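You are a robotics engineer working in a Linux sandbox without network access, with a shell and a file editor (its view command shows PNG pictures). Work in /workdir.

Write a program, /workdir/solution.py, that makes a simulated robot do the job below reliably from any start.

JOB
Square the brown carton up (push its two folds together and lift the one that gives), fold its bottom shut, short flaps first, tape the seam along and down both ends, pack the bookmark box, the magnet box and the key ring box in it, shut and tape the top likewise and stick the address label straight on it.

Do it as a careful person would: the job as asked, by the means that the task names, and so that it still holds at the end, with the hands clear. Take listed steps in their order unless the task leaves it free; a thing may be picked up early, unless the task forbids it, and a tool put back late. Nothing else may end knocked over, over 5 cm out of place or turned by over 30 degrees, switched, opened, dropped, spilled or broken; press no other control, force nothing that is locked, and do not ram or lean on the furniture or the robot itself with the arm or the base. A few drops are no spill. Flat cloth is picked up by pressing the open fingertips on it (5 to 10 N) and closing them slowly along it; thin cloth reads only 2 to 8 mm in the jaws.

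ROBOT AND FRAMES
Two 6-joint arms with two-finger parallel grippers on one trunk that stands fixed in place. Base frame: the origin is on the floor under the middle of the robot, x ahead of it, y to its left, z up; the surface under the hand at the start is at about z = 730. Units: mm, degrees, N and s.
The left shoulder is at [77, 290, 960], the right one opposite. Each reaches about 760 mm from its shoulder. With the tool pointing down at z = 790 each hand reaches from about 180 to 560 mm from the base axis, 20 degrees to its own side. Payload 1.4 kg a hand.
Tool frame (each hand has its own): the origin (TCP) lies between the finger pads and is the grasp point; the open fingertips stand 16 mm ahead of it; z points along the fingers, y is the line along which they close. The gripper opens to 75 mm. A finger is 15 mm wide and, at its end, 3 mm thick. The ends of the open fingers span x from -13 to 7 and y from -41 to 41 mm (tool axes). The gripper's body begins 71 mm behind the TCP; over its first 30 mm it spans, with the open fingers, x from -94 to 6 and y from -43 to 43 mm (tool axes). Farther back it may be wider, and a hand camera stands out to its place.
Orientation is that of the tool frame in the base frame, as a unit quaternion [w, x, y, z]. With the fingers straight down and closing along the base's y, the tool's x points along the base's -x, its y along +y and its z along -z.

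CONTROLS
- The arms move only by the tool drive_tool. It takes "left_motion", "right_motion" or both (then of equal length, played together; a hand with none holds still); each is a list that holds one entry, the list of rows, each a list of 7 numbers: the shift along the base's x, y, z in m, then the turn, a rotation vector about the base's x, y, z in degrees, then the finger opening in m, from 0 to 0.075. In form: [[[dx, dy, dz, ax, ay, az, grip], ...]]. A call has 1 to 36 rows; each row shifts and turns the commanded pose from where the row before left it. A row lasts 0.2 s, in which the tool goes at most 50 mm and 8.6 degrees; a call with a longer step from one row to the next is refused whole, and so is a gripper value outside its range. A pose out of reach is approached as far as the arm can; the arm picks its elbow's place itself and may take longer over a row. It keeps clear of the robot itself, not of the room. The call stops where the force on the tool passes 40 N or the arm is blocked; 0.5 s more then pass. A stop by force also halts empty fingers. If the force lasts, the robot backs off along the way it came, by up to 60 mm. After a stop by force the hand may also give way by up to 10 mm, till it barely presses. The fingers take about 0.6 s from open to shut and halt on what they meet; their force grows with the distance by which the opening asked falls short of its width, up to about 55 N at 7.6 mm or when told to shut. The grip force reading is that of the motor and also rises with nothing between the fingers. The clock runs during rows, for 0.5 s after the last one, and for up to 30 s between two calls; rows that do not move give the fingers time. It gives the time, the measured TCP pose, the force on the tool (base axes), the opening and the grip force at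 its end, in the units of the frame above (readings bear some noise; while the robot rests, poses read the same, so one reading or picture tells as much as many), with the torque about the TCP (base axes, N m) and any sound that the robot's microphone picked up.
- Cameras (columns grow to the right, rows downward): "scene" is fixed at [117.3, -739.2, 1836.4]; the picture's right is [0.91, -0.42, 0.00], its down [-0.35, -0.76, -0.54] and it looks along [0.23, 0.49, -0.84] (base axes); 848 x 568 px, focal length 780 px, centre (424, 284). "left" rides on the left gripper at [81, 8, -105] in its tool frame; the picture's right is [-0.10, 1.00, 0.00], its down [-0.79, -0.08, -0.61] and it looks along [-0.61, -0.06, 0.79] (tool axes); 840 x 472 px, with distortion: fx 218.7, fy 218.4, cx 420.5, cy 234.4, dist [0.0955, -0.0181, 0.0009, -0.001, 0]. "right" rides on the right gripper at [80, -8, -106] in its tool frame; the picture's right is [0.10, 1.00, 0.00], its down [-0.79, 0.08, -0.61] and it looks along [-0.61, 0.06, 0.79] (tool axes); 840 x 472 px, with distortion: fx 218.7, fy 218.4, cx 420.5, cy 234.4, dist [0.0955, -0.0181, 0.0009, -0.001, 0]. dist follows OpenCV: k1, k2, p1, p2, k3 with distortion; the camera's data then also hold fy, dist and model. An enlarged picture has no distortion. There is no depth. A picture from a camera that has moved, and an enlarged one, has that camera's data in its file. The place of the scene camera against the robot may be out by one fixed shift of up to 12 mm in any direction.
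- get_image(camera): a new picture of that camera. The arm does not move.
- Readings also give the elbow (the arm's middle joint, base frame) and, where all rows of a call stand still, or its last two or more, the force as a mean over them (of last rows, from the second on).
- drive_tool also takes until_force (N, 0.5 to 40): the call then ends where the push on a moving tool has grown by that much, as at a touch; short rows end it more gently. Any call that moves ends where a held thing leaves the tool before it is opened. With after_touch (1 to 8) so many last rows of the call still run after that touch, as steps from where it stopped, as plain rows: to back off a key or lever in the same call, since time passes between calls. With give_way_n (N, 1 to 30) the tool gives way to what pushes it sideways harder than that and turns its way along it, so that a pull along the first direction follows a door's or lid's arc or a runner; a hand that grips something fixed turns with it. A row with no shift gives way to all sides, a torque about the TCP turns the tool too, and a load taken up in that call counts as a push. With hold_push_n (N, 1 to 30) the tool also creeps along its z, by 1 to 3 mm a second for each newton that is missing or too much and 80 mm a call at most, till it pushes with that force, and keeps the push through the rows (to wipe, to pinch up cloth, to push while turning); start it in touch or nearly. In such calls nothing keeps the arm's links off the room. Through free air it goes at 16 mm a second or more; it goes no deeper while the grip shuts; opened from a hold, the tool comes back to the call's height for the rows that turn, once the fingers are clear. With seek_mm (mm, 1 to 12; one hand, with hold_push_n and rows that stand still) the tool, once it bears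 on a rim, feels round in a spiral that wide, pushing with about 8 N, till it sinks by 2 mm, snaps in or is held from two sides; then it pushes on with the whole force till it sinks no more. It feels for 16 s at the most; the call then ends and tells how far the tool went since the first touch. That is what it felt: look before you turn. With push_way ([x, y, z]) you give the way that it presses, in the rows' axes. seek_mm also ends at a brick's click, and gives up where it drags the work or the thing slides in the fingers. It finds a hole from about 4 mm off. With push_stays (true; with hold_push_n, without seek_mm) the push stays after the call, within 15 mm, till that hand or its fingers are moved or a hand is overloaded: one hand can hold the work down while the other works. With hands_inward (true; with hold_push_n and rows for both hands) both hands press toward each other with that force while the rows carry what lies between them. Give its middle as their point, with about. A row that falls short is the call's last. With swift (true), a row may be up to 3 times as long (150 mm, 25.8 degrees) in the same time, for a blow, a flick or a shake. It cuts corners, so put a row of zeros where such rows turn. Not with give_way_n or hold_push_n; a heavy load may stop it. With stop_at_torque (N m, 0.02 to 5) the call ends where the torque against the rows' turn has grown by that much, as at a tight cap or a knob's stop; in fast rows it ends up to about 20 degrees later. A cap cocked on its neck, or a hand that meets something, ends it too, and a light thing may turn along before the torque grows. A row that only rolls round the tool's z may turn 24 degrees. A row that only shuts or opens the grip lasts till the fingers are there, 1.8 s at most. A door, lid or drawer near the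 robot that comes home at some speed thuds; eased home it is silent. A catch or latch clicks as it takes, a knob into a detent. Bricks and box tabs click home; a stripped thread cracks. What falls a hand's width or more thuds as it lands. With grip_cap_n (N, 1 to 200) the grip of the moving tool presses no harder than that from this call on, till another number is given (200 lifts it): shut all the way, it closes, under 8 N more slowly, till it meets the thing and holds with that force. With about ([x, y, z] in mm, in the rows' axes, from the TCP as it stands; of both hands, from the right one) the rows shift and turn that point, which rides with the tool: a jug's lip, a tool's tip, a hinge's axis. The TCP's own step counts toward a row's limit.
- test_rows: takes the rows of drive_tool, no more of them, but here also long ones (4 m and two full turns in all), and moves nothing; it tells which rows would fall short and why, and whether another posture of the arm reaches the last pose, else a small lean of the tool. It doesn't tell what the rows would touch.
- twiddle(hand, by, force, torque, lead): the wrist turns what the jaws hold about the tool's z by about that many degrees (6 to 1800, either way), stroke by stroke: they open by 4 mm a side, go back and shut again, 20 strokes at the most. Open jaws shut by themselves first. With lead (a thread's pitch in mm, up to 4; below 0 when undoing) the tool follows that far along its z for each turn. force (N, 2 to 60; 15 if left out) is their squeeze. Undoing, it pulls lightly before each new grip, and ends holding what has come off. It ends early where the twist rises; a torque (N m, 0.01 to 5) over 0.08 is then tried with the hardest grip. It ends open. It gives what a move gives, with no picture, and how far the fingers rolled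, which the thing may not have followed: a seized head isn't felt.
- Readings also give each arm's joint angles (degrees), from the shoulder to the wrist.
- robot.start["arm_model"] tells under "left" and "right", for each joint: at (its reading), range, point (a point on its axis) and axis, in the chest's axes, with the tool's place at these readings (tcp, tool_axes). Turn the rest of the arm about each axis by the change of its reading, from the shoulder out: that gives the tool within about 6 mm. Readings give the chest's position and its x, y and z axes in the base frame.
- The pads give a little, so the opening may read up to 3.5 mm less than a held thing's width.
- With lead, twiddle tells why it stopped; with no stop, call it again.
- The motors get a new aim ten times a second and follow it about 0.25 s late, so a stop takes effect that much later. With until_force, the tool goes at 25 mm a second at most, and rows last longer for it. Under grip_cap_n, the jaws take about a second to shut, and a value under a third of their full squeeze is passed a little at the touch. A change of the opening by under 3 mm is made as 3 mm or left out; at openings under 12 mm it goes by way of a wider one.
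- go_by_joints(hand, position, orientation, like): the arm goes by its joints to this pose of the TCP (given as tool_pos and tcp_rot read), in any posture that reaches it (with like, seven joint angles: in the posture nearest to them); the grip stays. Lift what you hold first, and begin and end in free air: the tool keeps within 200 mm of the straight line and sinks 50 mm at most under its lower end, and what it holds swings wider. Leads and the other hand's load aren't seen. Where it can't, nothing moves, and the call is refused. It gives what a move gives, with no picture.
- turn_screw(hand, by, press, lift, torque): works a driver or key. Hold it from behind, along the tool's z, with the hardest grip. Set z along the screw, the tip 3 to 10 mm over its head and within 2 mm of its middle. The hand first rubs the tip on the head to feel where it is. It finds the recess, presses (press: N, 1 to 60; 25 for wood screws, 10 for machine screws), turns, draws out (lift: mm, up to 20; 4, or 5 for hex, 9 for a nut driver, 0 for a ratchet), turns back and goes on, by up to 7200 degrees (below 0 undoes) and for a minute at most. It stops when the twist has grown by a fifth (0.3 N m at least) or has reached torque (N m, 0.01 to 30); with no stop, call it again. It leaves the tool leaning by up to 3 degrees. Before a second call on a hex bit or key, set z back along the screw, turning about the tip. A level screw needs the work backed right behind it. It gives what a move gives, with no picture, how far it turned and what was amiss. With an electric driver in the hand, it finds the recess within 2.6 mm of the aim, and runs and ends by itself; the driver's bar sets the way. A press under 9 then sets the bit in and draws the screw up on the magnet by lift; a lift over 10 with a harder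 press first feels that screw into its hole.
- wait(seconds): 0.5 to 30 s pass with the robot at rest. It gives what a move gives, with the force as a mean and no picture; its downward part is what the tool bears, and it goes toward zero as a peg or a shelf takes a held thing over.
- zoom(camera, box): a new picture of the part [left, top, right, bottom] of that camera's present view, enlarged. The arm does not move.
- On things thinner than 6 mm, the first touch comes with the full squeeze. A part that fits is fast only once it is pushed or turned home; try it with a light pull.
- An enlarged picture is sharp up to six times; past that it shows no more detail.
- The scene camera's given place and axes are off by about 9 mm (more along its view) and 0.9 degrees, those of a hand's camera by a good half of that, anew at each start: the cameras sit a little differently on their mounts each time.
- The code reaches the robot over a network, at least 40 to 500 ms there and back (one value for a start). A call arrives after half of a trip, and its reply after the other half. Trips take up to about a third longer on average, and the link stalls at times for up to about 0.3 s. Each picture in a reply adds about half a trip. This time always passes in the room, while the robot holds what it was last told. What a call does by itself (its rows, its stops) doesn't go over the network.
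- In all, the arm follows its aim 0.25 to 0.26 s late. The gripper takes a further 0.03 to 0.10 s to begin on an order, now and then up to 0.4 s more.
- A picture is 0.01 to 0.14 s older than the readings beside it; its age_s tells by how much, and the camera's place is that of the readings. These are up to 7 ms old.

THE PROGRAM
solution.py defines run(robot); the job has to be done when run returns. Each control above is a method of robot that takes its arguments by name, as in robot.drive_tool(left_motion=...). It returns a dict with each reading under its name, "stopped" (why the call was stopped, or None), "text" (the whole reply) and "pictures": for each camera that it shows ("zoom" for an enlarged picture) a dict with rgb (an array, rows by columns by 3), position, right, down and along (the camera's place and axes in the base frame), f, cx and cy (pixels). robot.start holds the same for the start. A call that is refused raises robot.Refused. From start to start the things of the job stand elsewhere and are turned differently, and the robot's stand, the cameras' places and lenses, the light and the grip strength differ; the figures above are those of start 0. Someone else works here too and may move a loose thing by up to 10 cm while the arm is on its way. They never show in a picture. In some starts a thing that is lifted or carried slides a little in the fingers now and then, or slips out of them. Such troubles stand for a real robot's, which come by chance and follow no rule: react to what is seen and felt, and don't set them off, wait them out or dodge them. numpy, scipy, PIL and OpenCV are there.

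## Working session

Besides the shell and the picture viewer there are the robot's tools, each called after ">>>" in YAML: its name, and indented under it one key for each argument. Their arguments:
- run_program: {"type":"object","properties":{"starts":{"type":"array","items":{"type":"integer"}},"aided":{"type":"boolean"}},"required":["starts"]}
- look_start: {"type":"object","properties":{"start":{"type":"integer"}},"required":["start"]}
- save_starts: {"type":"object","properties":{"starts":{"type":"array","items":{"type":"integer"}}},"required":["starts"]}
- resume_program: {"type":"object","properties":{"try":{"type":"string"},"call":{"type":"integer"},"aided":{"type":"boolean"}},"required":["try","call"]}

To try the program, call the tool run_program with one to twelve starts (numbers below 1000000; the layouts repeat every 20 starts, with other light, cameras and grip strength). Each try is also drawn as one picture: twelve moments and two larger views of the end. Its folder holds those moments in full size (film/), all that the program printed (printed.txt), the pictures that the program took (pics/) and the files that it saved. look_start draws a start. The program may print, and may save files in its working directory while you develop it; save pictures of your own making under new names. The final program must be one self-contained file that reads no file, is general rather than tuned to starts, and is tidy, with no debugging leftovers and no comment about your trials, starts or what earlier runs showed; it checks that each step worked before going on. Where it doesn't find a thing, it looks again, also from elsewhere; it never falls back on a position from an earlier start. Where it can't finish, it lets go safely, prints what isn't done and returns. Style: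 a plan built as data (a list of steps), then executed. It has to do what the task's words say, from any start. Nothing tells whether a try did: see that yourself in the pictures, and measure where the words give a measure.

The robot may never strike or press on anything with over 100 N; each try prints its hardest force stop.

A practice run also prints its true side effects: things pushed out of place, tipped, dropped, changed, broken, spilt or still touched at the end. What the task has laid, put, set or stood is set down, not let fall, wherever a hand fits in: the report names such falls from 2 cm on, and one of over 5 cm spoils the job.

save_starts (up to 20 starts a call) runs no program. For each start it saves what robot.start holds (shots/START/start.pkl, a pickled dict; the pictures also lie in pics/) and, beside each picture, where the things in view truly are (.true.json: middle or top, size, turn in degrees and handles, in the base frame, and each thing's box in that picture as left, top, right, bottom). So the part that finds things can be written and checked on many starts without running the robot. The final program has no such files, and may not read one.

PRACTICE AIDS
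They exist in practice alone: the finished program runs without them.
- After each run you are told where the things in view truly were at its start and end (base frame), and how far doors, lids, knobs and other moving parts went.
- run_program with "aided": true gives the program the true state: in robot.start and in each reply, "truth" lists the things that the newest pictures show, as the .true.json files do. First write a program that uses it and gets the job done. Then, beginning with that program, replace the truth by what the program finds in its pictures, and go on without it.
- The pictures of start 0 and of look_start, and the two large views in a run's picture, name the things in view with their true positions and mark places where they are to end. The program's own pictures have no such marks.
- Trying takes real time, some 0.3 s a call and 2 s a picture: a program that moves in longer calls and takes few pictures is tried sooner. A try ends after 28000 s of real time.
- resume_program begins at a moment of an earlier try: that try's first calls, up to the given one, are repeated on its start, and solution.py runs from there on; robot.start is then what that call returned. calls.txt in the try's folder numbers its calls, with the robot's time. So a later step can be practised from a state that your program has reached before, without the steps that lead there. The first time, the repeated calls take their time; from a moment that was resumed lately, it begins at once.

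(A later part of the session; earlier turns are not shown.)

>>> run_program:
  starts: [409,504,521,527,530,532,534,538]
  aided: true

```text
start 409: the program ran to its end; ended at 1528 s after 859 calls; force stops 0; side effects: none; picture: runs/113_start409/film.png
truly, at the start (base frame, mm): brown carton middle [399.0, -212.0, 732.0], turned -83.0 degrees; bookmark box middle [338.0, 107.0, 742.0], turned -168.0 degrees; brown carton inside top [355.0, -217.0, 813.0], turned -83.0 degrees; magnet box middle [382.0, -41.0, 746.0], turned 1.0 degrees; key ring box middle [235.0, -62.0, 744.0], turned 22.0 degrees; address label middle [558.0, 3.0, 805.0], turned -88.0 degrees; brown carton front bottom flap middle [309.0, -223.0, 732.0], turned to 0.0 degrees (shut 90.0, open 0.0); brown carton left bottom flap middle [309.0, -192.0, 738.0], turned to 0.0 degrees (shut 90.0, open 0.0); brown carton left wall middle [396.0, -182.0, 738.0], turned to 2.0 degrees (shut 90.0, open 0.0); brown carton back bottom flap middle [328.0, -381.0, 741.0], turned to 0.0 degrees (shut 90.0, open 0.0); brown carton back wall middle [419.0, -370.0, 741.0], turned to 178.0 degrees (shut 90.0, open 0.0); brown carton right bottom flap middle [335.0, -411.0, 735.0], turned to -0.0 degrees (shut 90.0, open 0.0); brown carton right wall middle [422.0, -400.0, 735.0], turned to 2.0 degrees (shut 90.0, open 0.0); brown carton left top flap middle [483.0, -171.0, 738.0], turned to 0.0 degrees (shut 90.0, open 0.0); brown carton front top flap middle [490.0, -201.0, 732.0], turned to 0.0 degrees (shut 90.0, open 0.0); brown carton back top flap middle [509.0, -359.0, 741.0], turned to 0.0 degrees (shut 90.0, open 0.0)
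truly, at the end (base frame, mm): brown carton middle [461.0, -82.0, 782.0], turned -47.0 degrees; address label middle [436.0, -117.0, 835.0], turned -138.0 degrees; chipboard gift tag middle [240.0, 540.0, 761.0], turned -7.0 degrees; kitchen scale tare button middle [265.0, 624.0, 779.0], slid to -0.0 (shut 0.0, open 2.0); kitchen scale middle [210.0, 710.0, 769.0], turned 0.0 degrees; teal tape gun middle [363.0, -607.0, 759.0], turned -7.0 degrees; brown carton back wall middle [344.0, -196.0, 782.0], turned to 91.3 degrees (shut 90.0, open 0.0); brown carton back top flap middle [374.0, -168.0, 833.0], turned to 90.2 degrees (shut 90.0, open 0.0)
truly, parts that move: brown carton front bottom flap turns from 90 (shut) to 0 (open) degrees: 0 at the start, -0.8 to 90.3 on the way, 90 at the end; brown carton left bottom flap turns from 90 (shut) to 0 (open) degrees: 0 at the start, 0 to 136.5 on the way, 89.7 at the end; brown carton left wall turns from 90 (shut) to 0 (open) degrees: 2 at the start, 2 to 131.5 on the way, 88.7 at the end; brown carton back bottom flap turns from 90 (shut) to 0 (open) degrees: 0 at the start, -6.7 to 90.3 on the way, 90 at the end; brown carton back wall turns from 90 (shut) to 0 (open) degrees: 178 at the start, 48.5 to 178 on the way, 91.3 at the end; brown carton right bottom flap turns from 90 (shut) to 0 (open) degrees: -0 at the start, -0 to 135.8 on the way, 89.7 at the end; brown carton right wall turns from 90 (shut) to 0 (open) degrees: 2 at the start, 2 to 131.5 on the way, 88.7 at the end; brown carton left top flap turns from 90 (shut) to 0 (open) degrees: 0 at the start, -0.5 to 134.6 on the way, 90 at the end

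start 504: the program ran to its end; ended at 1598 s after 833 calls; force stops 0; side effects: none; picture: runs/113_start504/film.png
truly, at the start (base frame, mm): brown carton middle [379.0, -208.0, 732.0], turned -102.0 degrees; bookmark box middle [258.0, 106.0, 742.0], turned -116.0 degrees; brown carton inside top [336.0, -199.0, 813.0], turned -102.0 degrees; magnet box middle [443.0, 44.0, 746.0], turned 67.0 degrees; key ring box middle [224.0, -41.0, 744.0], turned 67.0 degrees; address label middle [553.0, 64.0, 805.0], turned -77.0 degrees; brown carton front bottom flap middle [290.0, -189.0, 732.0], turned to 0.0 degrees (shut 90.0, open 0.0); brown carton left bottom flap middle [300.0, -161.0, 738.0], turned to 0.0 degrees (shut 90.0, open 0.0); brown carton left wall middle [386.0, -179.0, 738.0], turned to 2.0 degrees (shut 90.0, open 0.0); brown carton back bottom flap middle [256.0, -345.0, 741.0], turned to 0.0 degrees (shut 90.0, open 0.0); brown carton back wall middle [345.0, -365.0, 741.0], turned to 178.0 degrees (shut 90.0, open 0.0); brown carton right bottom flap middle [254.0, -376.0, 735.0], turned to -0.0 degrees (shut 90.0, open 0.0); brown carton right wall middle [339.0, -394.0, 735.0], turned to 2.0 degrees (shut 90.0, open 0.0); brown carton left top flap middle [471.0, -197.0, 738.0], turned to 0.0 degrees (shut 90.0, open 0.0); brown carton front top flap middle [468.0, -228.0, 732.0], turned to 0.0 degrees (shut 90.0, open 0.0); brown carton back top flap middle [435.0, -384.0, 741.0], turned to 0.0 degrees (shut 90.0, open 0.0)
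truly, at the end (base frame, mm): brown carton middle [462.0, -83.0, 782.0], turned -49.0 degrees; address label middle [436.0, -118.0, 835.0], turned -140.0 degrees; kitchen scale tare button middle [265.0, 624.0, 779.0], slid to -0.0 (shut 0.0, open 2.0); kitchen scale middle [210.0, 710.0, 769.0], turned 0.0 degrees; teal tape gun middle [349.0, -660.0, 759.0], turned 20.0 degrees; brown carton back wall middle [344.0, -196.0, 782.0], turned to 92.2 degrees (shut 90.0, open 0.0); brown carton back top flap middle [374.0, -169.0, 833.0], turned to 89.9 degrees (shut 90.0, open 0.0); brown carton right top flap middle [449.0, -194.0, 829.0], turned to 90.0 degrees (shut 90.0, open 0.0)
truly, parts that move: brown carton front bottom flap turns from 90 (shut) to 0 (open) degrees: 0 at the start, -0.2 to 90.3 on the way, 90 at the end; brown carton left bottom flap turns from 90 (shut) to 0 (open) degrees: 0 at the start, -0.3 to 133.8 on the way, 89.7 at the end; brown carton left wall turns from 90 (shut) to 0 (open) degrees: 2 at the start, 2 to 131.9 on the way, 87.8 at the end; brown carton back bottom flap turns from 90 (shut) to 0 (open) degrees: 0 at the start, -7.8 to 90.3 on the way, 90 at the end; brown carton back wall turns from 90 (shut) to 0 (open) degrees: 178 at the start, 48.1 to 178 on the way, 92.2 at the end; brown carton right bottom flap turns from 90 (shut) to 0 (open) degrees: -0 at the start, -0 to 138.2 on the way, 89.7 at the end; brown carton right wall turns from 90 (shut) to 0 (open) degrees: 2 at the start, 2 to 131.9 on the way, 87.8 at the end; brown carton left top flap turns from 90 (shut) to 0 (open) degrees: 0 at the start, -0.9 to 135.6 on the way, 90 at the end

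start 521: the program ran to its end; ended at 1460 s after 872 calls; force stops 0; side effects: none; picture: runs/113_start521/film.png
truly, at the start (base frame, mm): brown carton middle [322.0, -190.0, 732.0], turned -129.0 degrees; bookmark box middle [321.0, 203.0, 742.0], turned 0.0 degrees; brown carton inside top [287.0, -162.0, 813.0], turned -129.0 degrees; magnet box middle [349.0, 119.0, 746.0], turned -173.0 degrees; key ring box middle [222.0, 60.0, 744.0], turned 163.0 degrees; address label middle [515.0, 87.0, 805.0], turned -108.0 degrees; brown carton left wall middle [341.0, -167.0, 738.0], turned to 2.0 degrees (shut 90.0, open 0.0); brown carton left top flap middle [409.0, -221.0, 738.0], turned to 0.0 degrees (shut 90.0, open 0.0); brown carton front top flap middle [393.0, -247.0, 732.0], turned to 0.0 degrees (shut 90.0, open 0.0); brown carton left bottom flap middle [272.0, -112.0, 738.0], turned to 0.0 degrees (shut 90.0, open 0.0); chipboard gift tag middle [190.0, 590.0, 761.0], turned -7.0 degrees; brown carton front bottom flap middle [251.0, -133.0, 732.0], turned to 0.0 degrees (shut 90.0, open 0.0); brown carton back wall middle [222.0, -315.0, 741.0], turned to 178.0 degrees (shut 90.0, open 0.0); brown carton back top flap middle [293.0, -372.0, 741.0], turned to 0.0 degrees (shut 90.0, open 0.0); leaflet middle [592.0, -245.0, 863.0], turned -90.0 degrees; kitchen scale tare button middle [215.0, 674.0, 779.0], slid to -0.0 (shut 0.0, open 2.0)
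truly, at the end (base frame, mm): brown carton middle [422.0, -160.0, 782.0], turned -63.0 degrees; address label middle [390.0, -185.0, 835.0], turned -152.0 degrees; chipboard gift tag middle [190.0, 590.0, 761.0], turned -7.0 degrees; teal tape gun middle [366.0, -611.0, 759.0], turned 13.0 degrees; brown carton right top flap middle [382.0, -264.0, 829.0], turned to 90.0 degrees (shut 90.0, open 0.0); brown carton back top flap middle [316.0, -221.0, 833.0], turned to 90.2 degrees (shut 90.0, open 0.0); brown carton back wall middle [279.0, -240.0, 782.0], turned to 92.2 degrees (shut 90.0, open 0.0); brown carton right wall middle [402.0, -300.0, 782.0], turned to 87.8 degrees (shut 90.0, open 0.0); brown carton front top flap middle [386.0, -179.0, 833.0], turned to 90.3 degrees (shut 90.0, open 0.0); brown carton left top flap middle [320.0, -136.0, 829.0], turned to 90.0 degrees (shut 90.0, open 0.0)
truly, parts that move: brown carton left wall turns from 90 (shut) to 0 (open) degrees: 2 at the start, 2 to 133.2 on the way, 87.8 at the end; brown carton left top flap turns from 90 (shut) to 0 (open) degrees: 0 at the start, -1.5 to 132.7 on the way, 90 at the end; brown carton front top flap turns from 90 (shut) to 0 (open) degrees: 0 at the start, -2.2 to 90.3 on the way, 90.3 at the end; brown carton left bottom flap turns from 90 (shut) to 0 (open) degrees: 0 at the start, 0 to 131.7 on the way, 89.7 at the end; brown carton front bottom flap turns from 90 (shut) to 0 (open) degrees: 0 at the start, -0.1 to 90.3 on the way, 90 at the end; brown carton back wall turns from 90 (shut) to 0 (open) degrees: 178 at the start, 46.8 to 178 on the way, 92.2 at the end; brown carton back top flap turns from 90 (shut) to 0 (open) degrees: 0 at the start, -10.8 to 90.3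 on the way, 90.2 at the end; kitchen scale tare button slides from 0 (shut) to 2 (open) mm: -0 at the start, -0 to -0 on the way, -0 at the end

start 527: the program ran to its end; ended at 1362 s after 773 calls; force stops 0; side effects: none; picture: runs/113_start527/film.png
truly, at the start (base frame, mm): brown carton middle [443.0, -89.0, 732.0], turned -87.0 degrees; bookmark box middle [459.0, 279.0, 742.0], turned 51.0 degrees; brown carton inside top [399.0, -92.0, 813.0], turned -87.0 degrees; magnet box middle [523.0, 127.0, 746.0], turned 24.0 degrees; key ring box middle [373.0, 126.0, 744.0], turned -145.0 degrees; address label middle [695.0, 114.0, 805.0], turned -94.0 degrees; brown carton front bottom flap middle [352.0, -94.0, 732.0], turned to 0.0 degrees (shut 90.0, open 0.0); brown carton left bottom flap middle [354.0, -64.0, 738.0], turned to 0.0 degrees (shut 90.0, open 0.0); brown carton back bottom flap middle [361.0, -254.0, 741.0], turned to 0.0 degrees (shut 90.0, open 0.0); brown carton right bottom flap middle [367.0, -284.0, 735.0], turned to -0.0 degrees (shut 90.0, open 0.0); brown carton left wall middle [441.0, -59.0, 738.0], turned to 2.0 degrees (shut 90.0, open 0.0); brown carton back wall middle [452.0, -249.0, 741.0], turned to 178.0 degrees (shut 90.0, open 0.0); brown carton right wall middle [454.0, -279.0, 735.0], turned to 2.0 degrees (shut 90.0, open 0.0); brown carton left top flap middle [529.0, -54.0, 738.0], turned to 0.0 degrees (shut 90.0, open 0.0); brown carton front top flap middle [534.0, -84.0, 732.0], turned to 0.0 degrees (shut 90.0, open 0.0); brown carton back top flap middle [544.0, -243.0, 741.0], turned to 0.0 degrees (shut 90.0, open 0.0)
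truly, at the end (base frame, mm): brown carton middle [476.0, -42.0, 782.0], turned -45.0 degrees; address label middle [447.0, -78.0, 836.0], turned -136.0 degrees; chipboard gift tag middle [170.0, 690.0, 761.0], turned 6.0 degrees; chipboard gift tag middle [340.0, 690.0, 761.0], turned -7.0 degrees; teal tape gun middle [438.0, -505.0, 759.0], turned 3.0 degrees; kitchen scale tare button middle [365.0, 774.0, 779.0], slid to -0.0 (shut 0.0, open 2.0); ink pad middle [50.0, 820.0, 768.0], turned 90.0 degrees
truly, parts that move: brown carton front bottom flap turns from 90 (shut) to 0 (open) degrees: 0 at the start, -0.9 to 90.3 on the way, 90 at the end; brown carton left bottom flap turns from 90 (shut) to 0 (open) degrees: 0 at the start, 0 to 132.1 on the way, 89.7 at the end; brown carton back bottom flap turns from 90 (shut) to 0 (open) degrees: 0 at the start, -8.9 to 90.3 on the way, 90 at the end; brown carton right bottom flap turns from 90 (shut) to 0 (open) degrees: -0 at the start, -0.4 to 137.2 on the way, 89.7 at the end; brown carton left wall turns from 90 (shut) to 0 (open) degrees: 2 at the start, 2 to 130 on the way, 87.8 at the end; brown carton back wall turns from 90 (shut) to 0 (open) degrees: 178 at the start, 50 to 178 on the way, 92.2 at the end; brown carton right wall turns from 90 (shut) to 0 (open) degrees: 2 at the start, 2 to 130 on the way, 87.8 at the end; brown carton left top flap turns from 90 (shut) to 0 (open) degrees: 0 at the start, -0.4 to 133.6 on the way, 90 at the end

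start 530: the program ran to its end; ended at 1644 s after 863 calls; force stops 0; side effects: none; picture: runs/113_start530/film.png
truly, at the start (base frame, mm): brown carton middle [400.0, -120.0, 732.0], turned -90.0 degrees; bookmark box middle [436.0, 136.0, 742.0], turned 145.0 degrees; brown carton inside top [355.0, -120.0, 813.0], turned -90.0 degrees; magnet box middle [589.0, -16.0, 746.0], turned -102.0 degrees; key ring box middle [295.0, 158.0, 744.0], turned -82.0 degrees; address label middle [575.0, 120.0, 805.0], turned -90.0 degrees; brown carton front bottom flap middle [309.0, -120.0, 732.0], turned to 0.0 degrees (shut 90.0, open 0.0); brown carton left bottom flap middle [313.0, -90.0, 738.0], turned to 0.0 degrees (shut 90.0, open 0.0); brown carton back bottom flap middle [309.0, -280.0, 741.0], turned to 0.0 degrees (shut 90.0, open 0.0); brown carton left wall middle [400.0, -90.0, 738.0], turned to 2.0 degrees (shut 90.0, open 0.0); brown carton back wall middle [400.0, -280.0, 741.0], turned to 178.0 degrees (shut 90.0, open 0.0); brown carton right bottom flap middle [313.0, -310.0, 735.0], turned to -0.0 degrees (shut 90.0, open 0.0); brown carton right wall middle [400.0, -310.0, 735.0], turned to 2.0 degrees (shut 90.0, open 0.0); brown carton front top flap middle [491.0, -120.0, 732.0], turned to 0.0 degrees (shut 90.0, open 0.0); brown carton left top flap middle [487.0, -90.0, 738.0], turned to 0.0 degrees (shut 90.0, open 0.0); brown carton back top flap middle [491.0, -280.0, 741.0], turned to 0.0 degrees (shut 90.0, open 0.0)
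truly, at the end (base frame, mm): brown carton middle [474.0, -36.0, 782.0], turned -44.0 degrees; address label middle [452.0, -74.0, 835.0], turned -135.0 degrees; chipboard gift tag middle [290.0, 640.0, 761.0], turned -7.0 degrees; teal tape gun middle [439.0, -529.0, 759.0], turned 10.0 degrees; kitchen scale middle [260.0, 810.0, 769.0], turned 0.0 degrees
truly, parts that move: brown carton front bottom flap turns from 90 (shut) to 0 (open) degrees: 0 at the start, -1.2 to 90.3 on the way, 90 at the end; brown carton left bottom flap turns from 90 (shut) to 0 (open) degrees: 0 at the start, -0.3 to 136.8 on the way, 89.7 at the end; brown carton back bottom flap turns from 90 (shut) to 0 (open) degrees: 0 at the start, -10.4 to 90.3 on the way, 90 at the end; brown carton left wall turns from 90 (shut) to 0 (open) degrees: 2 at the start, 2 to 130.9 on the way, 87.6 at the end; brown carton back wall turns from 90 (shut) to 0 (open) degrees: 178 at the start, 49.1 to 178 on the way, 92.4 at the end; brown carton right bottom flap turns from 90 (shut) to 0 (open) degrees: -0 at the start, -0.3 to 139 on the way, 89.7 at the end; brown carton right wall turns from 90 (shut) to 0 (open) degrees: 2 at the start, 2 to 130.9 on the way, 87.6 at the end; brown carton front top flap turns from 90 (shut) to 0 (open) degrees: 0 at the start, -3 to 90.3 on the way, 90.3 at the end

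start 532: the program ran to its end; ended at 1565 s after 880 calls; force stops 0; side effects: none; picture: runs/113_start532/film.png
truly, at the start (base frame, mm): brown carton middle [460.0, -220.0, 732.0], turned -90.0 degrees; bookmark box middle [357.0, 6.0, 742.0], turned -96.0 degrees; brown carton inside top [415.0, -220.0, 813.0], turned -90.0 degrees; magnet box middle [558.0, -1.0, 746.0], turned 129.0 degrees; key ring box middle [564.0, 141.0, 744.0], turned -3.0 degrees; address label middle [708.0, 17.0, 805.0], turned -120.0 degrees; chipboard gift tag middle [390.0, 540.0, 761.0], turned -7.0 degrees; kitchen scale tare button middle [415.0, 624.0, 779.0], slid to -0.0 (shut 0.0, open 2.0); chipboard gift tag middle [220.0, 540.0, 761.0], turned 6.0 degrees; kitchen scale middle [360.0, 710.0, 769.0], turned 0.0 degrees; brown carton left bottom flap middle [372.0, -190.0, 738.0], turned to 0.0 degrees (shut 90.0, open 0.0); brown carton front bottom flap middle [368.0, -220.0, 732.0], turned to 0.0 degrees (shut 90.0, open 0.0); brown carton back bottom flap middle [368.0, -380.0, 741.0], turned to 0.0 degrees (shut 90.0, open 0.0); rubber stamp middle [90.0, 535.0, 797.0], turned 0.0 degrees; brown carton left wall middle [460.0, -190.0, 738.0], turned to 2.0 degrees (shut 90.0, open 0.0); brown carton right bottom flap middle [372.0, -410.0, 735.0], turned to -0.0 degrees (shut 90.0, open 0.0)
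truly, at the end (base frame, mm): brown carton middle [459.0, -45.0, 782.0], turned -45.0 degrees; address label middle [439.0, -86.0, 835.0], turned -135.0 degrees; rubber stamp middle [90.0, 535.0, 797.0], turned 0.0 degrees; chipboard gift tag middle [220.0, 540.0, 761.0], turned 6.0 degrees; ink pad middle [100.0, 670.0, 768.0], turned 90.0 degrees; chipboard gift tag middle [390.0, 540.0, 761.0], turned -7.0 degrees; kitchen scale tare button middle [415.0, 624.0, 779.0], slid to -0.0 (shut 0.0, open 2.0); kitchen scale middle [360.0, 710.0, 769.0], turned 0.0 degrees
truly, parts that move: kitchen scale tare button slides from 0 (shut) to 2 (open) mm: -0 at the start, -0 to -0 on the way, -0 at the end; brown carton left bottom flap turns from 90 (shut) to 0 (open) degrees: 0 at the start, -0.7 to 133.9 on the way, 89.7 at the end; brown carton front bottom flap turns from 90 (shut) to 0 (open) degrees: 0 at the start, 0 to 90.3 on the way, 90 at the end; brown carton back bottom flap turns from 90 (shut) to 0 (open) degrees: 0 at the start, -4.6 to 90.3 on the way, 90 at the end; brown carton left wall turns from 90 (shut) to 0 (open) degrees: 2 at the start, 2 to 130.8 on the way, 87.7 at the end; brown carton right bottom flap turns from 90 (shut) to 0 (open) degrees: -0 at the start, -0.4 to 138 on the way, 89.7 at the end; brown carton back wall turns from 90 (shut) to 0 (open) degrees: 178 at the start, 49.2 to 178 on the way, 92.3 at the end; brown carton right wall turns from 90 (shut) to 0 (open) degrees: 2 at the start, 2 to 130.8 on the way, 87.7 at the end

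start 534: the program ran to its end; ended at 1338 s after 833 calls; force stops 0; side effects: none; picture: runs/113_start534/film.png
truly, at the start (base frame, mm): brown carton middle [450.0, -220.0, 732.0], turned -90.0 degrees; bookmark box middle [366.0, 138.0, 742.0], turned 136.0 degrees; brown carton inside top [405.0, -220.0, 813.0], turned -90.0 degrees; magnet box middle [519.0, -5.0, 746.0], turned -35.0 degrees; key ring box middle [350.0, -25.0, 744.0], turned -6.0 degrees; address label middle [625.0, 20.0, 805.0], turned -90.0 degrees; chipboard gift tag middle [340.0, 540.0, 761.0], turned -7.0 degrees; chipboard gift tag middle [170.0, 540.0, 761.0], turned 6.0 degrees; kitchen scale tare button middle [365.0, 624.0, 779.0], slid to -0.0 (shut 0.0, open 2.0); brown carton left bottom flap middle [363.0, -190.0, 738.0], turned to 0.0 degrees (shut 90.0, open 0.0); brown carton front bottom flap middle [359.0, -220.0, 732.0], turned to 0.0 degrees (shut 90.0, open 0.0); brown carton left wall middle [450.0, -190.0, 738.0], turned to 2.0 degrees (shut 90.0, open 0.0); brown carton back bottom flap middle [359.0, -380.0, 741.0], turned to 0.0 degrees (shut 90.0, open 0.0); kitchen scale middle [310.0, 710.0, 769.0], turned 0.0 degrees; brown carton right bottom flap middle [363.0, -410.0, 735.0], turned to -0.0 degrees (shut 90.0, open 0.0); brown carton back wall middle [450.0, -380.0, 741.0], turned to 178.0 degrees (shut 90.0, open 0.0)
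truly, at the end (base frame, mm): brown carton middle [488.0, -36.0, 782.0], turned -43.0 degrees; address label middle [466.0, -75.0, 835.0], turned -134.0 degrees; chipboard gift tag middle [340.0, 540.0, 761.0], turned -7.0 degrees; kitchen scale tare button middle [365.0, 624.0, 779.0], slid to -0.0 (shut 0.0, open 2.0); kitchen scale middle [310.0, 710.0, 769.0], turned 0.0 degrees; teal tape gun middle [486.0, -632.0, 759.0], turned 12.0 degrees
truly, parts that move: kitchen scale tare button slides from 0 (shut) to 2 (open) mm: -0 at the start, -0 to -0 on the way, -0 at the end; brown carton left bottom flap turns from 90 (shut) to 0 (open) degrees: 0 at the start, 0 to 138.6 on the way, 89.7 at the end; brown carton front bottom flap turns from 90 (shut) to 0 (open) degrees: 0 at the start, -1.6 to 90.3 on the way, 90 at the end; brown carton left wall turns from 90 (shut) to 0 (open) degrees: 2 at the start, 2 to 130.7 on the way, 88.7 at the end; brown carton back bottom flap turns from 90 (shut) to 0 (open) degrees: 0 at the start, -6.6 to 90.3 on the way, 90 at the end; brown carton right bottom flap turns from 90 (shut) to 0 (open) degrees: -0 at the start, -0.1 to 136.6 on the way, 89.7 at the end; brown carton back wall turns from 90 (shut) to 0 (open) degrees: 178 at the start, 49.3 to 178 on the way, 91.3 at the end; brown carton right wall turns from 90 (shut) to 0 (open) degrees: 2 at the start, 2 to 130.7 on the way, 88.7 at the end

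start 538: the program ran to its end; ended at 1699 s after 997 calls; force stops 5, the hardest at 48 N; side effects: none; picture: runs/113_start538/film.png
truly, at the start (base frame, mm): brown carton middle [329.0, -267.0, 732.0], turned -84.0 degrees; bookmark box middle [264.0, 142.0, 742.0], turned -30.0 degrees; brown carton inside top [285.0, -271.0, 813.0], turned -84.0 degrees; magnet box middle [403.0, -23.0, 746.0], turned 31.0 degrees; key ring box middle [253.0, -82.0, 744.0], turned 53.0 degrees; address label middle [554.0, -7.0, 805.0], turned -65.0 degrees; brown carton back wall middle [345.0, -426.0, 741.0], turned to 178.0 degrees (shut 90.0, open 0.0); brown carton left wall middle [326.0, -237.0, 738.0], turned to 2.0 degrees (shut 90.0, open 0.0); brown carton back bottom flap middle [254.0, -435.0, 741.0], turned to 0.0 degrees (shut 90.0, open 0.0); brown carton front bottom flap middle [238.0, -276.0, 732.0], turned to 0.0 degrees (shut 90.0, open 0.0); brown carton left bottom flap middle [239.0, -245.0, 738.0], turned to 0.0 degrees (shut 90.0, open 0.0); brown carton back top flap middle [436.0, -417.0, 741.0], turned to 0.0 degrees (shut 90.0, open 0.0); brown carton front top flap middle [420.0, -257.0, 732.0], turned to 0.0 degrees (shut 90.0, open 0.0); brown carton left top flap middle [413.0, -228.0, 738.0], turned to 0.0 degrees (shut 90.0, open 0.0); teal tape gun middle [368.0, -621.0, 759.0], turned 2.0 degrees; leaflet middle [651.0, -356.0, 863.0], turned -93.0 degrees
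truly, at the end (base frame, mm): brown carton middle [436.0, -140.0, 782.0], turned -26.0 degrees; address label middle [419.0, -177.0, 835.0], turned -112.0 degrees; teal tape gun middle [372.0, -624.0, 759.0], turned 2.0 degrees; brown carton back top flap middle [385.0, -251.0, 833.0], turned to 90.2 degrees (shut 90.0, open 0.0); brown carton back wall middle [367.0, -288.0, 782.0], turned to 91.2 degrees (shut 90.0, open 0.0); brown carton left top flap middle [338.0, -182.0, 829.0], turned to 90.0 degrees (shut 90.0, open 0.0); brown carton right top flap middle [465.0, -246.0, 829.0], turned to 90.0 degrees (shut 90.0, open 0.0); brown carton left wall middle [301.0, -165.0, 782.0], turned to 88.8 degrees (shut 90.0, open 0.0); brown carton front top flap middle [418.0, -176.0, 833.0], turned to 90.3 degrees (shut 90.0, open 0.0)
truly, parts that move: brown carton back wall turns from 90 (shut) to 0 (open) degrees: 178 at the start, 49.4 to 178 on the way, 91.2 at the end; brown carton left wall turns from 90 (shut) to 0 (open) degrees: 2 at the start, 2 to 130.6 on the way, 88.8 at the end; brown carton back bottom flap turns from 90 (shut) to 0 (open) degrees: 0 at the start, -7.6 to 90.3 on the way, 90 at the end; brown carton front bottom flap turns from 90 (shut) to 0 (open) degrees: 0 at the start, -1.5 to 90.3 on the way, 90 at the end; brown carton left bottom flap turns from 90 (shut) to 0 (open) degrees: 0 at the start, 0 to 132.2 on the way, 89.7 at the end; brown carton back top flap turns from 90 (shut) to 0 (open) degrees: 0 at the start, -10.7 to 90.3 on the way, 90.2 at the end; brown carton front top flap turns from 90 (shut) to 0 (open) degrees: 0 at the start, -0.8 to 90.3 on the way, 90.3 at the end; brown carton left top flap turns from 90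 (shut) to 0 (open) degrees: 0 at the start, -1 to 127.2 on the way, 90 at the end
```

```bash
cd /workdir/dev; ./S 113; grep -n -i "force on the tool\|passed 40\|stopped" ../runs/113_start538/log.txt | cut -c1-260 | head -20
```

```text
113_start409: last step 25 done cpu 119 rej 5
    Trying to set the boxes aside: stopped in row 6 (left hand): the held thing left the tool.
    Trying to pack the bookmark box: stopped in row 8 (right hand): the held thing left the tool.
    About to pack the magnet box: the magnet box has moved.
    About to pack the magnet box: the magnet box has moved.
    Trying to pack the magnet box: stopped in row 6 (right hand): the held thing left the tool.
113_start504: last step 25 done cpu 97 rej 5
    About to set the boxes aside: the key ring box has moved.
    Trying to set the boxes aside: right hand out of reach, approached as far as the arm can: row 1 (row 1: the arm would meet the robot's body.
113_start521: last step 25 done cpu 152 rej 0
    About to square the carton up: the carton has slipped from between the hands.
    About to square the carton up: the carton has moved.
    About to square the carton up: the carton has moved.
113_start527: last step 25 done cpu 91 rej 4
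    About to pack the magnet box: the magnet box has moved.
    Trying to pack the magnet box: stopped in row 1 (left hand): the held thing left the tool.
    Trying to pack the magnet box: stopped in row 6 (right hand): the held thing left the tool.
113_start530: last step 25 done cpu 92 rej 0
    About to fold the bottom's long flaps: the carton has moved.
113_start532: last step 25 done cpu 93 rej 1
    Trying to pack the bookmark box: the bookmark box is not between the fingers.
113_start534: last step 25 done cpu 100 rej 5
    About to pack the bookmark box: the bookmark box has moved.
113_start538: last step 25 done cpu 146 rej 2
    Trying to set the boxes aside: stopped in row 8 (left hand): the held thing left the tool.
    Trying to square the carton up: stopped in row 2 (left hand): the force on the tool passed its limit at 43 N (the readings are from after the stop).
    Trying to square the carton up: stopped in row 4 (left hand): the force on the tool passed its limit at 48 N (the readings are from after the stop).
    Trying to square the carton up: stopped in row 4 (left hand): the force on the tool passed its limit at 46 N (the readings are from after the stop).
    Trying to square the carton up: stopped in row 4 (left hand): the force on the tool passed its limit at 44 N (the readings are from after the stop).
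    About to square the carton up: the carton has slipped from between the hands.
    Trying to square the carton up: stopped in row 4 (left hand): the force on the tool passed its limit at 41 N (the readings are from after the stop).
    About to square the carton up: the carton has slipped from between the hands.
    About to square the carton up: the carton has slipped from between the hands.
    Trying to pack the bookmark box: stopped in row 5 (left hand): the held thing left the tool.
    Trying to pack the bookmark box: something stopped the bookmark box on its way into the carton.
    Trying to pack the key ring box: something stopped the key ring box on its way into the carton.
74:#90 move_box:1985/t L[389,-6,930] F[0,1,1] g34  >> heard: thud stopped in row 8 (left hand): the held thing left the tool
75:PRINT Trying to set the boxes aside: stopped in row 8 (left hand): the held thing left the tool.
146:#157 drag:2369/f L[327,-231,741] F[-2,3,1] g0  >> stopped in row 10 (left hand): the force on the tool changed by as much as was asked
147:#158 drag:2369/f R[344,-458,741] F[1,0,2] g0 c[337,-346,737] w2 b:0,0,0,0 t:0,?,0,0 >> stopped in row 9 (right hand): the force on the tool changed by as much as was asked
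159:#172 push_folds:2459/f L[318,67,732] F[0,1,2] g0  >> stopped in row 5 (left hand): the force on the tool changed by as much as was asked
162:#175 catch_folds:2432/f R[389,-323,739] F[1,-2,3] g26  >> stopped in row 7 (right hand): the force on the tool changed by as much as was asked
163:#176 catch_folds:2433/m L[319,60,735] F[1,5,8] g10 d[1,-2,-5] R[389,-323,741] F[0,0,0] g26  >> stopped in row 2 (left hand): the force on the tool passed its limit at 43 N (the readings are from after the 
164:PRINT Trying to square the carton up: stopped in row 2 (left hand): the force on the tool passed its limit at 43 N (the readings are from after the stop).
181:#194 push_folds:2459/f L[318,68,731] F[-1,3,4] g0  >> stopped in row 6 (left hand): the force on the tool changed by as much as was asked
182:#195 push_folds:2460/m L[317,64,733] F[0,2,1] g0  >> stopped in row 4 (left hand): the force on the tool passed its limit at 48 N (the readings are from after the 
183:PRINT Trying to square the carton up: stopped in row 4 (left hand): the force on the tool passed its limit at 48 N (the readings are from after the stop).
199:#212 push_folds:2459/f L[322,67,732] F[0,0,1] g0  >> stopped in row 6 (left hand): the force on the tool changed by as much as was asked
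200:#213 push_folds:2460/m L[322,62,733] F[0,0,1] g0  >> stopped in row 4 (left hand): the force on the tool passed its limit at 46 N (the readings are from after the 
201:PRINT Trying to square the carton up: stopped in row 4 (left hand): the force on the tool passed its limit at 46 N (the readings are from after the stop).
216:#229 push_folds:2459/f L[319,67,732] F[-1,1,0] g0  >> stopped in row 6 (left hand): the force on the tool changed by as much as was asked
217:#230 push_folds:2460/m L[319,61,733] F[0,1,1] g0  >> stopped in row 4 (left hand): the force on the tool passed its limit at 44 N (the readings are from after the 
218:PRINT Trying to square the carton up: stopped in row 4 (left hand): the force on the tool passed its limit at 44 N (the readings are from after the stop).
233:#246 push_folds:2459/f L[318,67,732] F[0,0,0] g0  >> stopped in row 6 (left hand): the force on the tool changed by as much as was asked
238:#251 catch_folds:2432/f R[390,-321,739] F[0,-1,2] g26  >> stopped in row 7 (right hand): the force on the tool changed by as much as was asked
250:#263 push_folds:2459/f L[323,54,732] F[-2,0,2] g0  >> stopped in row 6 (left hand): the force on the tool changed by as much as was asked
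```

```bash
cd /workdir/dev; sed -n 140,200p ../runs/113_start538/log.txt | cut -c1-200; sed -n 232,242p ../runs/113_start538/log.txt | cut -c1-200; sed -n 1,168p ../fin/h_open.py
```

```text
#150 approach:1792/t L[322,-228,790] F[1,0,0] g0 
#151 approach:1792/t R[341,-527,908] F[0,0,0] g0 
#152 approach:1792/t R[345,-456,787] F[0,0,0] g0 
  see carton p39 m0.81/2624 [335,-345,738] y5 err[-2,2,2]~2 sh3 fl[0,0,0,0] 
#155 drag:2367/m L[324,-230,769] F[-2,3,0] g0 R[346,-458,767] F[-1,1,1] g0 
#156 drag:2368/s L[326,-231,767] F[0,0,1] g0 R[345,-459,767] F[0,0,0] g0 
#157 drag:2369/f L[327,-231,741] F[-2,3,1] g0  >> stopped in row 10 (left hand): the force on the tool changed by as much as was asked
#158 drag:2369/f R[344,-458,741] F[1,0,2] g0 c[337,-346,737] w2 b:0,0,0,0 t:0,?,0,0 >> stopped in row 9 (right hand): the force on the tool changed by as much as was asked
#159 drag:2374/m L[349,-9,739] F[0,-5,5] g0 R[373,-241,741] F[-1,-3,12] g0 d[-2,13,-4] c[347,-246,736] w2 b:0,0,0,0 t:0,?,0,0
#160 drag:2378/m L[347,4,740] F[0,-5,4] g0 R[377,-228,741] F[-4,-4,14] g0 d[0,14,-3] c[346,-240,736] w2 b:0,0,0,0 t:0,?,0,0
#161 drag:2378/m L[346,7,740] F[1,-5,6] g0 d[-12,23,-8] R[377,-226,741] F[-2,-4,11] g0 d[1,15,-3] c[346,-239,736] w2 b:0,0,0,0 t:0,?,0,0
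#162 drag:2382/m L[347,2,785] F[-1,0,0] g0 R[378,-226,786] F[1,1,-1] g0 
  see carton p41 m0.79/2480 [359,-128,738] y9 err[8,74,2]~144 sh3 fl[0,0,0,0] 
#165 approach:1792/t L[323,73,798] F[2,-1,0] g0 
#166 approach:1792/t L[324,70,799] F[0,1,-1] g0 
#167 approach:1792/t R[390,-331,817] F[-2,1,0] g26 
  see carton p43 m0.82/2592 [358,-131,738] y9 err[-4,-1,1]~2 sh3 fl[0,0,0,0] 
#170 push_folds:2457/m L[321,65,748] F[0,0,1] g0 c[362,-130,736] w2 b:0,0,0,0 t:0,0,0,0
#171 push_folds:2458/s L[320,67,745] F[0,0,1] g0 
#172 push_folds:2459/f L[318,67,732] F[0,1,2] g0  >> stopped in row 5 (left hand): the force on the tool changed by as much as was asked
#173 push_folds:2460/m L[317,63,731] F[-5,24,28] g0 d[2,-5,-1] 
#174 catch_folds:2430/m R[390,-323,754] F[-1,-1,0] g26 
#175 catch_folds:2432/f R[389,-323,739] F[1,-2,3] g26  >> stopped in row 7 (right hand): the force on the tool changed by as much as was asked
#176 catch_folds:2433/m L[319,60,735] F[1,5,8] g10 d[1,-2,-5] R[389,-323,741] F[0,0,0] g26  >> stopped in row 2 (left hand): the force on the tool passed its limit at 43 N (the readings are from after
PRINT Trying to square the carton up: stopped in row 2 (left hand): the force on the tool passed its limit at 43 N (the readings are from after the stop).
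#177 free_hands:3569 
#178 back_off:3561/m L[302,92,816] F[0,0,-1] g0 
#179 back_off:3561/m R[394,-353,826] F[0,0,0] g26 
#180 park:1676/t L[198,502,1021] F[0,0,-1] g75 
#181 park:1676/t L[201,504,1025] F[-1,-1,-1] g75 
#182 view_from:1712/t R[304,-152,942] F[1,1,0] g75 
  see carton p44 m0.90/1696 [358,-127,740] y9 err[-4,3,4]~3 sh5 fl[0,0,0,0] 
#184 approach:1792/t L[393,338,901] F[0,0,0] g0 
#185 approach:1792/t L[324,75,796] F[-1,0,0] g0 
#186 approach:1792/t L[325,71,801] F[0,0,0] g0 
#187 approach:1792/t R[368,-243,877] F[-2,0,0] g26 
#188 approach:1792/t R[386,-332,816] F[-1,1,0] g26 
#189 approach:1792/t R[390,-330,817] F[-2,1,1] g26 
  see carton p46 m0.80/2608 [358,-130,738] y10 err[-4,0,1]~2 sh3 fl[0,0,0,0] 
#192 push_folds:2457/m L[320,68,748] F[0,0,0] g0 
#193 push_folds:2458/s L[319,68,746] F[1,1,1] g0 
#194 push_folds:2459/f L[318,68,731] F[-1,3,4] g0  >> stopped in row 6 (left hand): the force on the tool changed by as much as was asked
#195 push_folds:2460/m L[317,64,733] F[0,2,1] g0  >> stopped in row 4 (left hand): the force on the tool passed its limit at 48 N (the readings are from after the 
PRINT Trying to square the carton up: stopped in row 4 (left hand): the force on the tool passed its limit at 48 N (the readings are from after the stop).
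#196 free_hands:3569 
#197 back_off:3561/m L[304,92,815] F[1,0,-1] g0 
#198 back_off:3561/m R[395,-362,873] F[1,1,-1] g26 
#199 park:1676/t L[203,504,1020] F[0,0,-1] g75 
#200 park:1676/t L[201,503,1025] F[0,-1,-1] g75 
#201 view_from:1712/t R[302,-151,943] F[0,0,1] g75 
  see carton p47 m0.90/1712 [357,-127,739] y9 err[-5,3,4]~3 sh4 fl[0,0,0,0] 
#203 approach:1792/t L[388,334,902] F[0,-1,0] g0 
#204 approach:1792/t L[323,72,799] F[-1,0,0] g0 
#205 approach:1792/t R[371,-242,878] F[-2,1,0] g26 
#206 approach:1792/t R[388,-331,818] F[-2,0,0] g26 
  see carton p49 m0.81/2672 [358,-131,738] y8 err[-5,-1,2]~2 sh3 fl[0,0,0,0] 
#209 push_folds:2457/m L[322,69,747] F[0,1,0] g0 
#210 push_folds:2458/s L[323,67,745] F[0,0,1] g0 
#211 push_folds:2458/s L[323,68,744] F[-1,1,1] g0 
#212 push_folds:2459/f L[322,67,732] F[0,0,1] g0  >> stopped in row 6 (left hand): the force on the tool changed by as much as was asked
#213 push_folds:2460/m L[322,62,733] F[0,0,1] g0  >> stopped in row 4 (left hand): the force on the tool passed its limit at 46 N (the readings are from after the 
#245 push_folds:2458/s L[320,69,745] F[0,0,0] g0 
#246 push_folds:2459/f L[318,67,732] F[0,0,0] g0  >> stopped in row 6 (left hand): the force on the tool changed by as much as was asked
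#247 push_folds:2460/m L[320,61,731] F[-4,14,16] g0 d[2,-3,0] 
#248 catch_folds:2430/m R[390,-323,755] F[0,0,1] g26 
#249 catch_folds:2431/s R[389,-322,753] F[1,0,0] g26 
#250 catch_folds:2431/s R[389,-322,753] F[0,0,0] g26 
#251 catch_folds:2432/f R[390,-321,739] F[0,-1,2] g26  >> stopped in row 7 (right hand): the force on the tool changed by as much as was asked
#252 catch_folds:2433/m L[320,61,731] F[-4,12,14] g0 d[2,-3,0] R[389,-321,743] F[0,0,0] g26 
#253 catch_folds:2434/s R[390,-321,745] F[-1,0,-1] g26 
#254 catch_folds:2434/s R[390,-322,746] F[0,0,-1] g26 
#255 catch_folds:2437/m L[324,45,741] F[-1,1,-1] g0 R[382,-287,766] F[-1,0,0] g26 c[365,-142,737] w2 b:0,0,0,0 t:0,0,0,0


# ---------------------------------------------------------------- opening the flat carton and standing it up

FLAT_WIDTH = 380
LOOSE_SHEAR = 14  # from here on, a light push on the folds opens the carton
OVER_SHEAR = 130  # card springs back: so far past square is the carton bent
OPEN_SHEAR = 64  # about where it then comes to rest
DRAG_FORCE = 8


def carton_ease(job, moments, places, floor):
    """The margin of some work on the carton, which meanwhile takes up these places."""
    least = job.rig.ease(moments, [CARTON], floor)
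    for place in places:
        if least > floor:
            least = min(least, job.space(place, CARTON, overhang=25))
    return least


def between(a, b, count):
    """Places on the way from one place of a thing to another, which is the last."""
    return [b.placed(a.centre + (b.centre - a.centre) * share, a.yaw + wrap(b.yaw - a.yaw) * share)
            for share in np.arange(1, count + 1) / count]


def swung(shear):
    """How far the lying carton's right fold has come from where it lay flat."""
    c, s = cos_sin(shear)
    return vec(0, 160 * (1 - c), 160 * s)


def best_tilt(job, moments, floor=-math.inf, tilts=(0, 12, 24, 36), enough=20):
    """How far a hand is best tilted forward for some moments on the carton, and the margin."""
    return best(tilts, lambda tilt, low: job.rig.ease(moments(tilt), [CARTON], max(low, floor)), enough)


def fold_stop(carton, tilt):
    turn = rz(carton.yaw)
    return tip_at(carton.left_fold() + turn @ (-0.4 * tilt, 12, 0), turn @ rx(-35) @ leaning(0, tilt))


def off_stop(carton, stop):
    """The left hand's way out from under the wall that is about to lean over it."""
    near = [stop.moved(rz(carton.yaw) @ (0, 35, up)) for up in (15, 100)]
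    return near + [near[-1].moved((-15, 95, 70))]


def stop_moments(carton, tilt):
    stop = fold_stop(carton, tilt)
    aims = (stop.pushing(rz(carton.yaw) @ (0, -20, 0)), stop.moved((0, 15, 15)), stop.up(70), off_stop(carton, stop)[-1].up(40))
    return [{LEFT: aim} for aim in aims]


def fold_push(carton, tilt, shear, shift=(0, 0, 0)):
    """The lower fingertip in the crease of the right fold. The upper one catches the fold if it slips."""
    turn = rz(carton.yaw)
    return tip_at(carton.left_fold() + turn @ (swung(shear) + (0, -FLAT_WIDTH, 3.5) + shift),
                  turn @ rx(40) @ leaning(0, tilt), 26.0, TIP - (0, 13, 0))


def push_moments(carton, tilt):
    fold = partial(fold_push, carton, tilt)
    return [{RIGHT: aim} for aim in (fold(0, (0, -14, 2)), fold(14).pushing(rz(carton.yaw) @ (0, 20, 0)), fold(0, (0, -25, 75)),
                                     fold(OVER_SHEAR), fold(OPEN_SHEAR, (0, -30, 60)))]


def opening_ease(job, carton, stand, floor):
    """The margin for opening the carton where it lies, and for raising it from there to where it is to stand."""
    least = min(-2 * job.things["table"].overhang([fold_stop(carton, 0).point]) - 10, job.space(carton, CARTON),
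                job.space(carton.sheared(OPEN_SHEAR), CARTON) - 10, job.space(carton.sheared(112), CARTON) - 10)
    for moments in (stop_moments, push_moments):
        if least > floor:
            least = min(least, best_tilt(job, partial(moments, carton), floor)[1])
    if least > floor:
        ways = raisings(carton.sheared(OPEN_SHEAR), stand, few=True)
        least = min(least, best(ways, lambda way, low: raising_ease(job, way, max(low, floor)), least)[1])
    return least


def drag_tip(carton, hand, depth, tilt, inward):
    point = (carton.at(depth, 80 * SIDE[hand], 52.7) if carton.upright
             else at_height(carton.at(0, 115 * SIDE[hand], depth), TABLE_Z + 7))
    return tip_at(point, leaning(-inward * SIDE[hand], tilt))


def drag(job, target):
    """Slides the flat or the shut carton over the table under two fingertips."""
    rig = job.rig

    def score(hand, touch, floor):
        moments = [{hand: drag_tip(place, hand, *touch).up(up)} for place in (job.carton, target) for up in (5, 50)]
        return rig.ease(moments, [CARTON], floor)

    def tips(place, up=0):
        return {hand: drag_tip(place, hand, *touches[hand]).up(up) for hand in HANDS}

    options = nearest_first(both_ways(45, 2), (15, 0, 30, 40, -12), (10, 45, 80))
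    touches = {hand: choose(options, partial(score, hand), "slide the carton", enough=15) for hand in HANDS}
    job.approach(CARTON, tips(job.carton, 50))
    rig.move(tips(job.carton, 30))
    rig.settle(*HANDS)
    level = {hand: rig.feel_down(hand, 45, 5).point[2] for hand in HANDS}

    def pressed(place):
        return {hand: aim.up(level[hand] - aim.point[2]).pushing(-DRAG_FORCE * UP) for hand, aim in tips(place).items()}

    rig.move(*map(pressed, [job.carton, *(slide_way(job, target) or [target])]), speed=10)
    for _ in range(2):
        for hand in HANDS:
            rig[hand].correct(0.9, UP)
        rig.move(pressed(target))
    for hand in HANDS:
        rig[hand].trim = np.zeros(6)
    job.carton = target if target.upright else target.sheared(FLAT_SHEAR)
    rig.move(tips(target), tips(target, 50))
    if not job.glance(CARTON, HANDS, spans={"x": 21, "y": 21}):
        job.find(CARTON, RIGHT)


def slide_way(job, target):
    """Places on a free way for the carton, or None."""
    tight = min(6, *(job.space(place, CARTON, overhang=90) - 2 for place in (job.carton, target)))
    for back in (0, 25, 50):
        middle = between(job.carton, target, 2)[0].varied("x", -back)
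        way = between(job.carton, middle, 3) + between(middle, target, 3)
        if all(job.space(place, CARTON, overhang=90) > tight for place in way):
            return way
    return None


def lay_ready(job):
    """Slides the flat carton to where both hands can open it, unless it lies there."""
    stand = next(standing_places(job, OPEN_SHEAR))

    def score(place, floor):
        least = opening_ease(job, place, stand, max(floor, -5))
        return least if least <= max(floor, -5) or slide_way(job, place) else -5

    for _ in range(3):
        margin = opening_ease(job, job.carton, stand, -5)
        if margin > (3 if job.carton.shear < LOOSE_SHEAR else -2):
            return
        spots = nearest_first(both_ways(8, 10), both_ways(20, 5), both_ways(4, 3))
        target = choose((job.carton.placed(vec(420 + x, -170 + y, 0), yaw) for x, y, yaw in spots), score,
                        "open the carton", enough=18, least=-2)
        if margin > max(-2, opening_ease(job, target, stand, -5) - 4):
            return
        drag(job, target)


def fold_pressure(job, shear):
    """The push across the carton that keeps it opening: the flatter it is, the more it takes."""
    return rz(job.carton.yaw)[:, 1] * job.fold_force * np.interp(shear, (12, 20, 30, 40, 60, 85),
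                                                                (1, 0.85, 0.65, 0.45, 0.25, 0.12))


def catch_folds(job, stop, fold):
    """Gets the lying carton between the hands, and gives the right hand's shift from where the fold was seen.

    While the carton is flat, it gives only to a push on the very crease.
    """
    rig, shear, across = job.rig, job.carton.shear, rz(job.carton.yaw)[:, 1]
    rig.move({RIGHT: fold(0, (0, -14, 12))})
    rig.settle(RIGHT)
    rise = rig.feel_down(RIGHT, 30).point[2] - TABLE_Z + job.crease_rise
    rig.move({LEFT: stop, RIGHT: fold(shear, (0, -14, rise))}, speed=5, loose=True)
    rig.settle(RIGHT)
```

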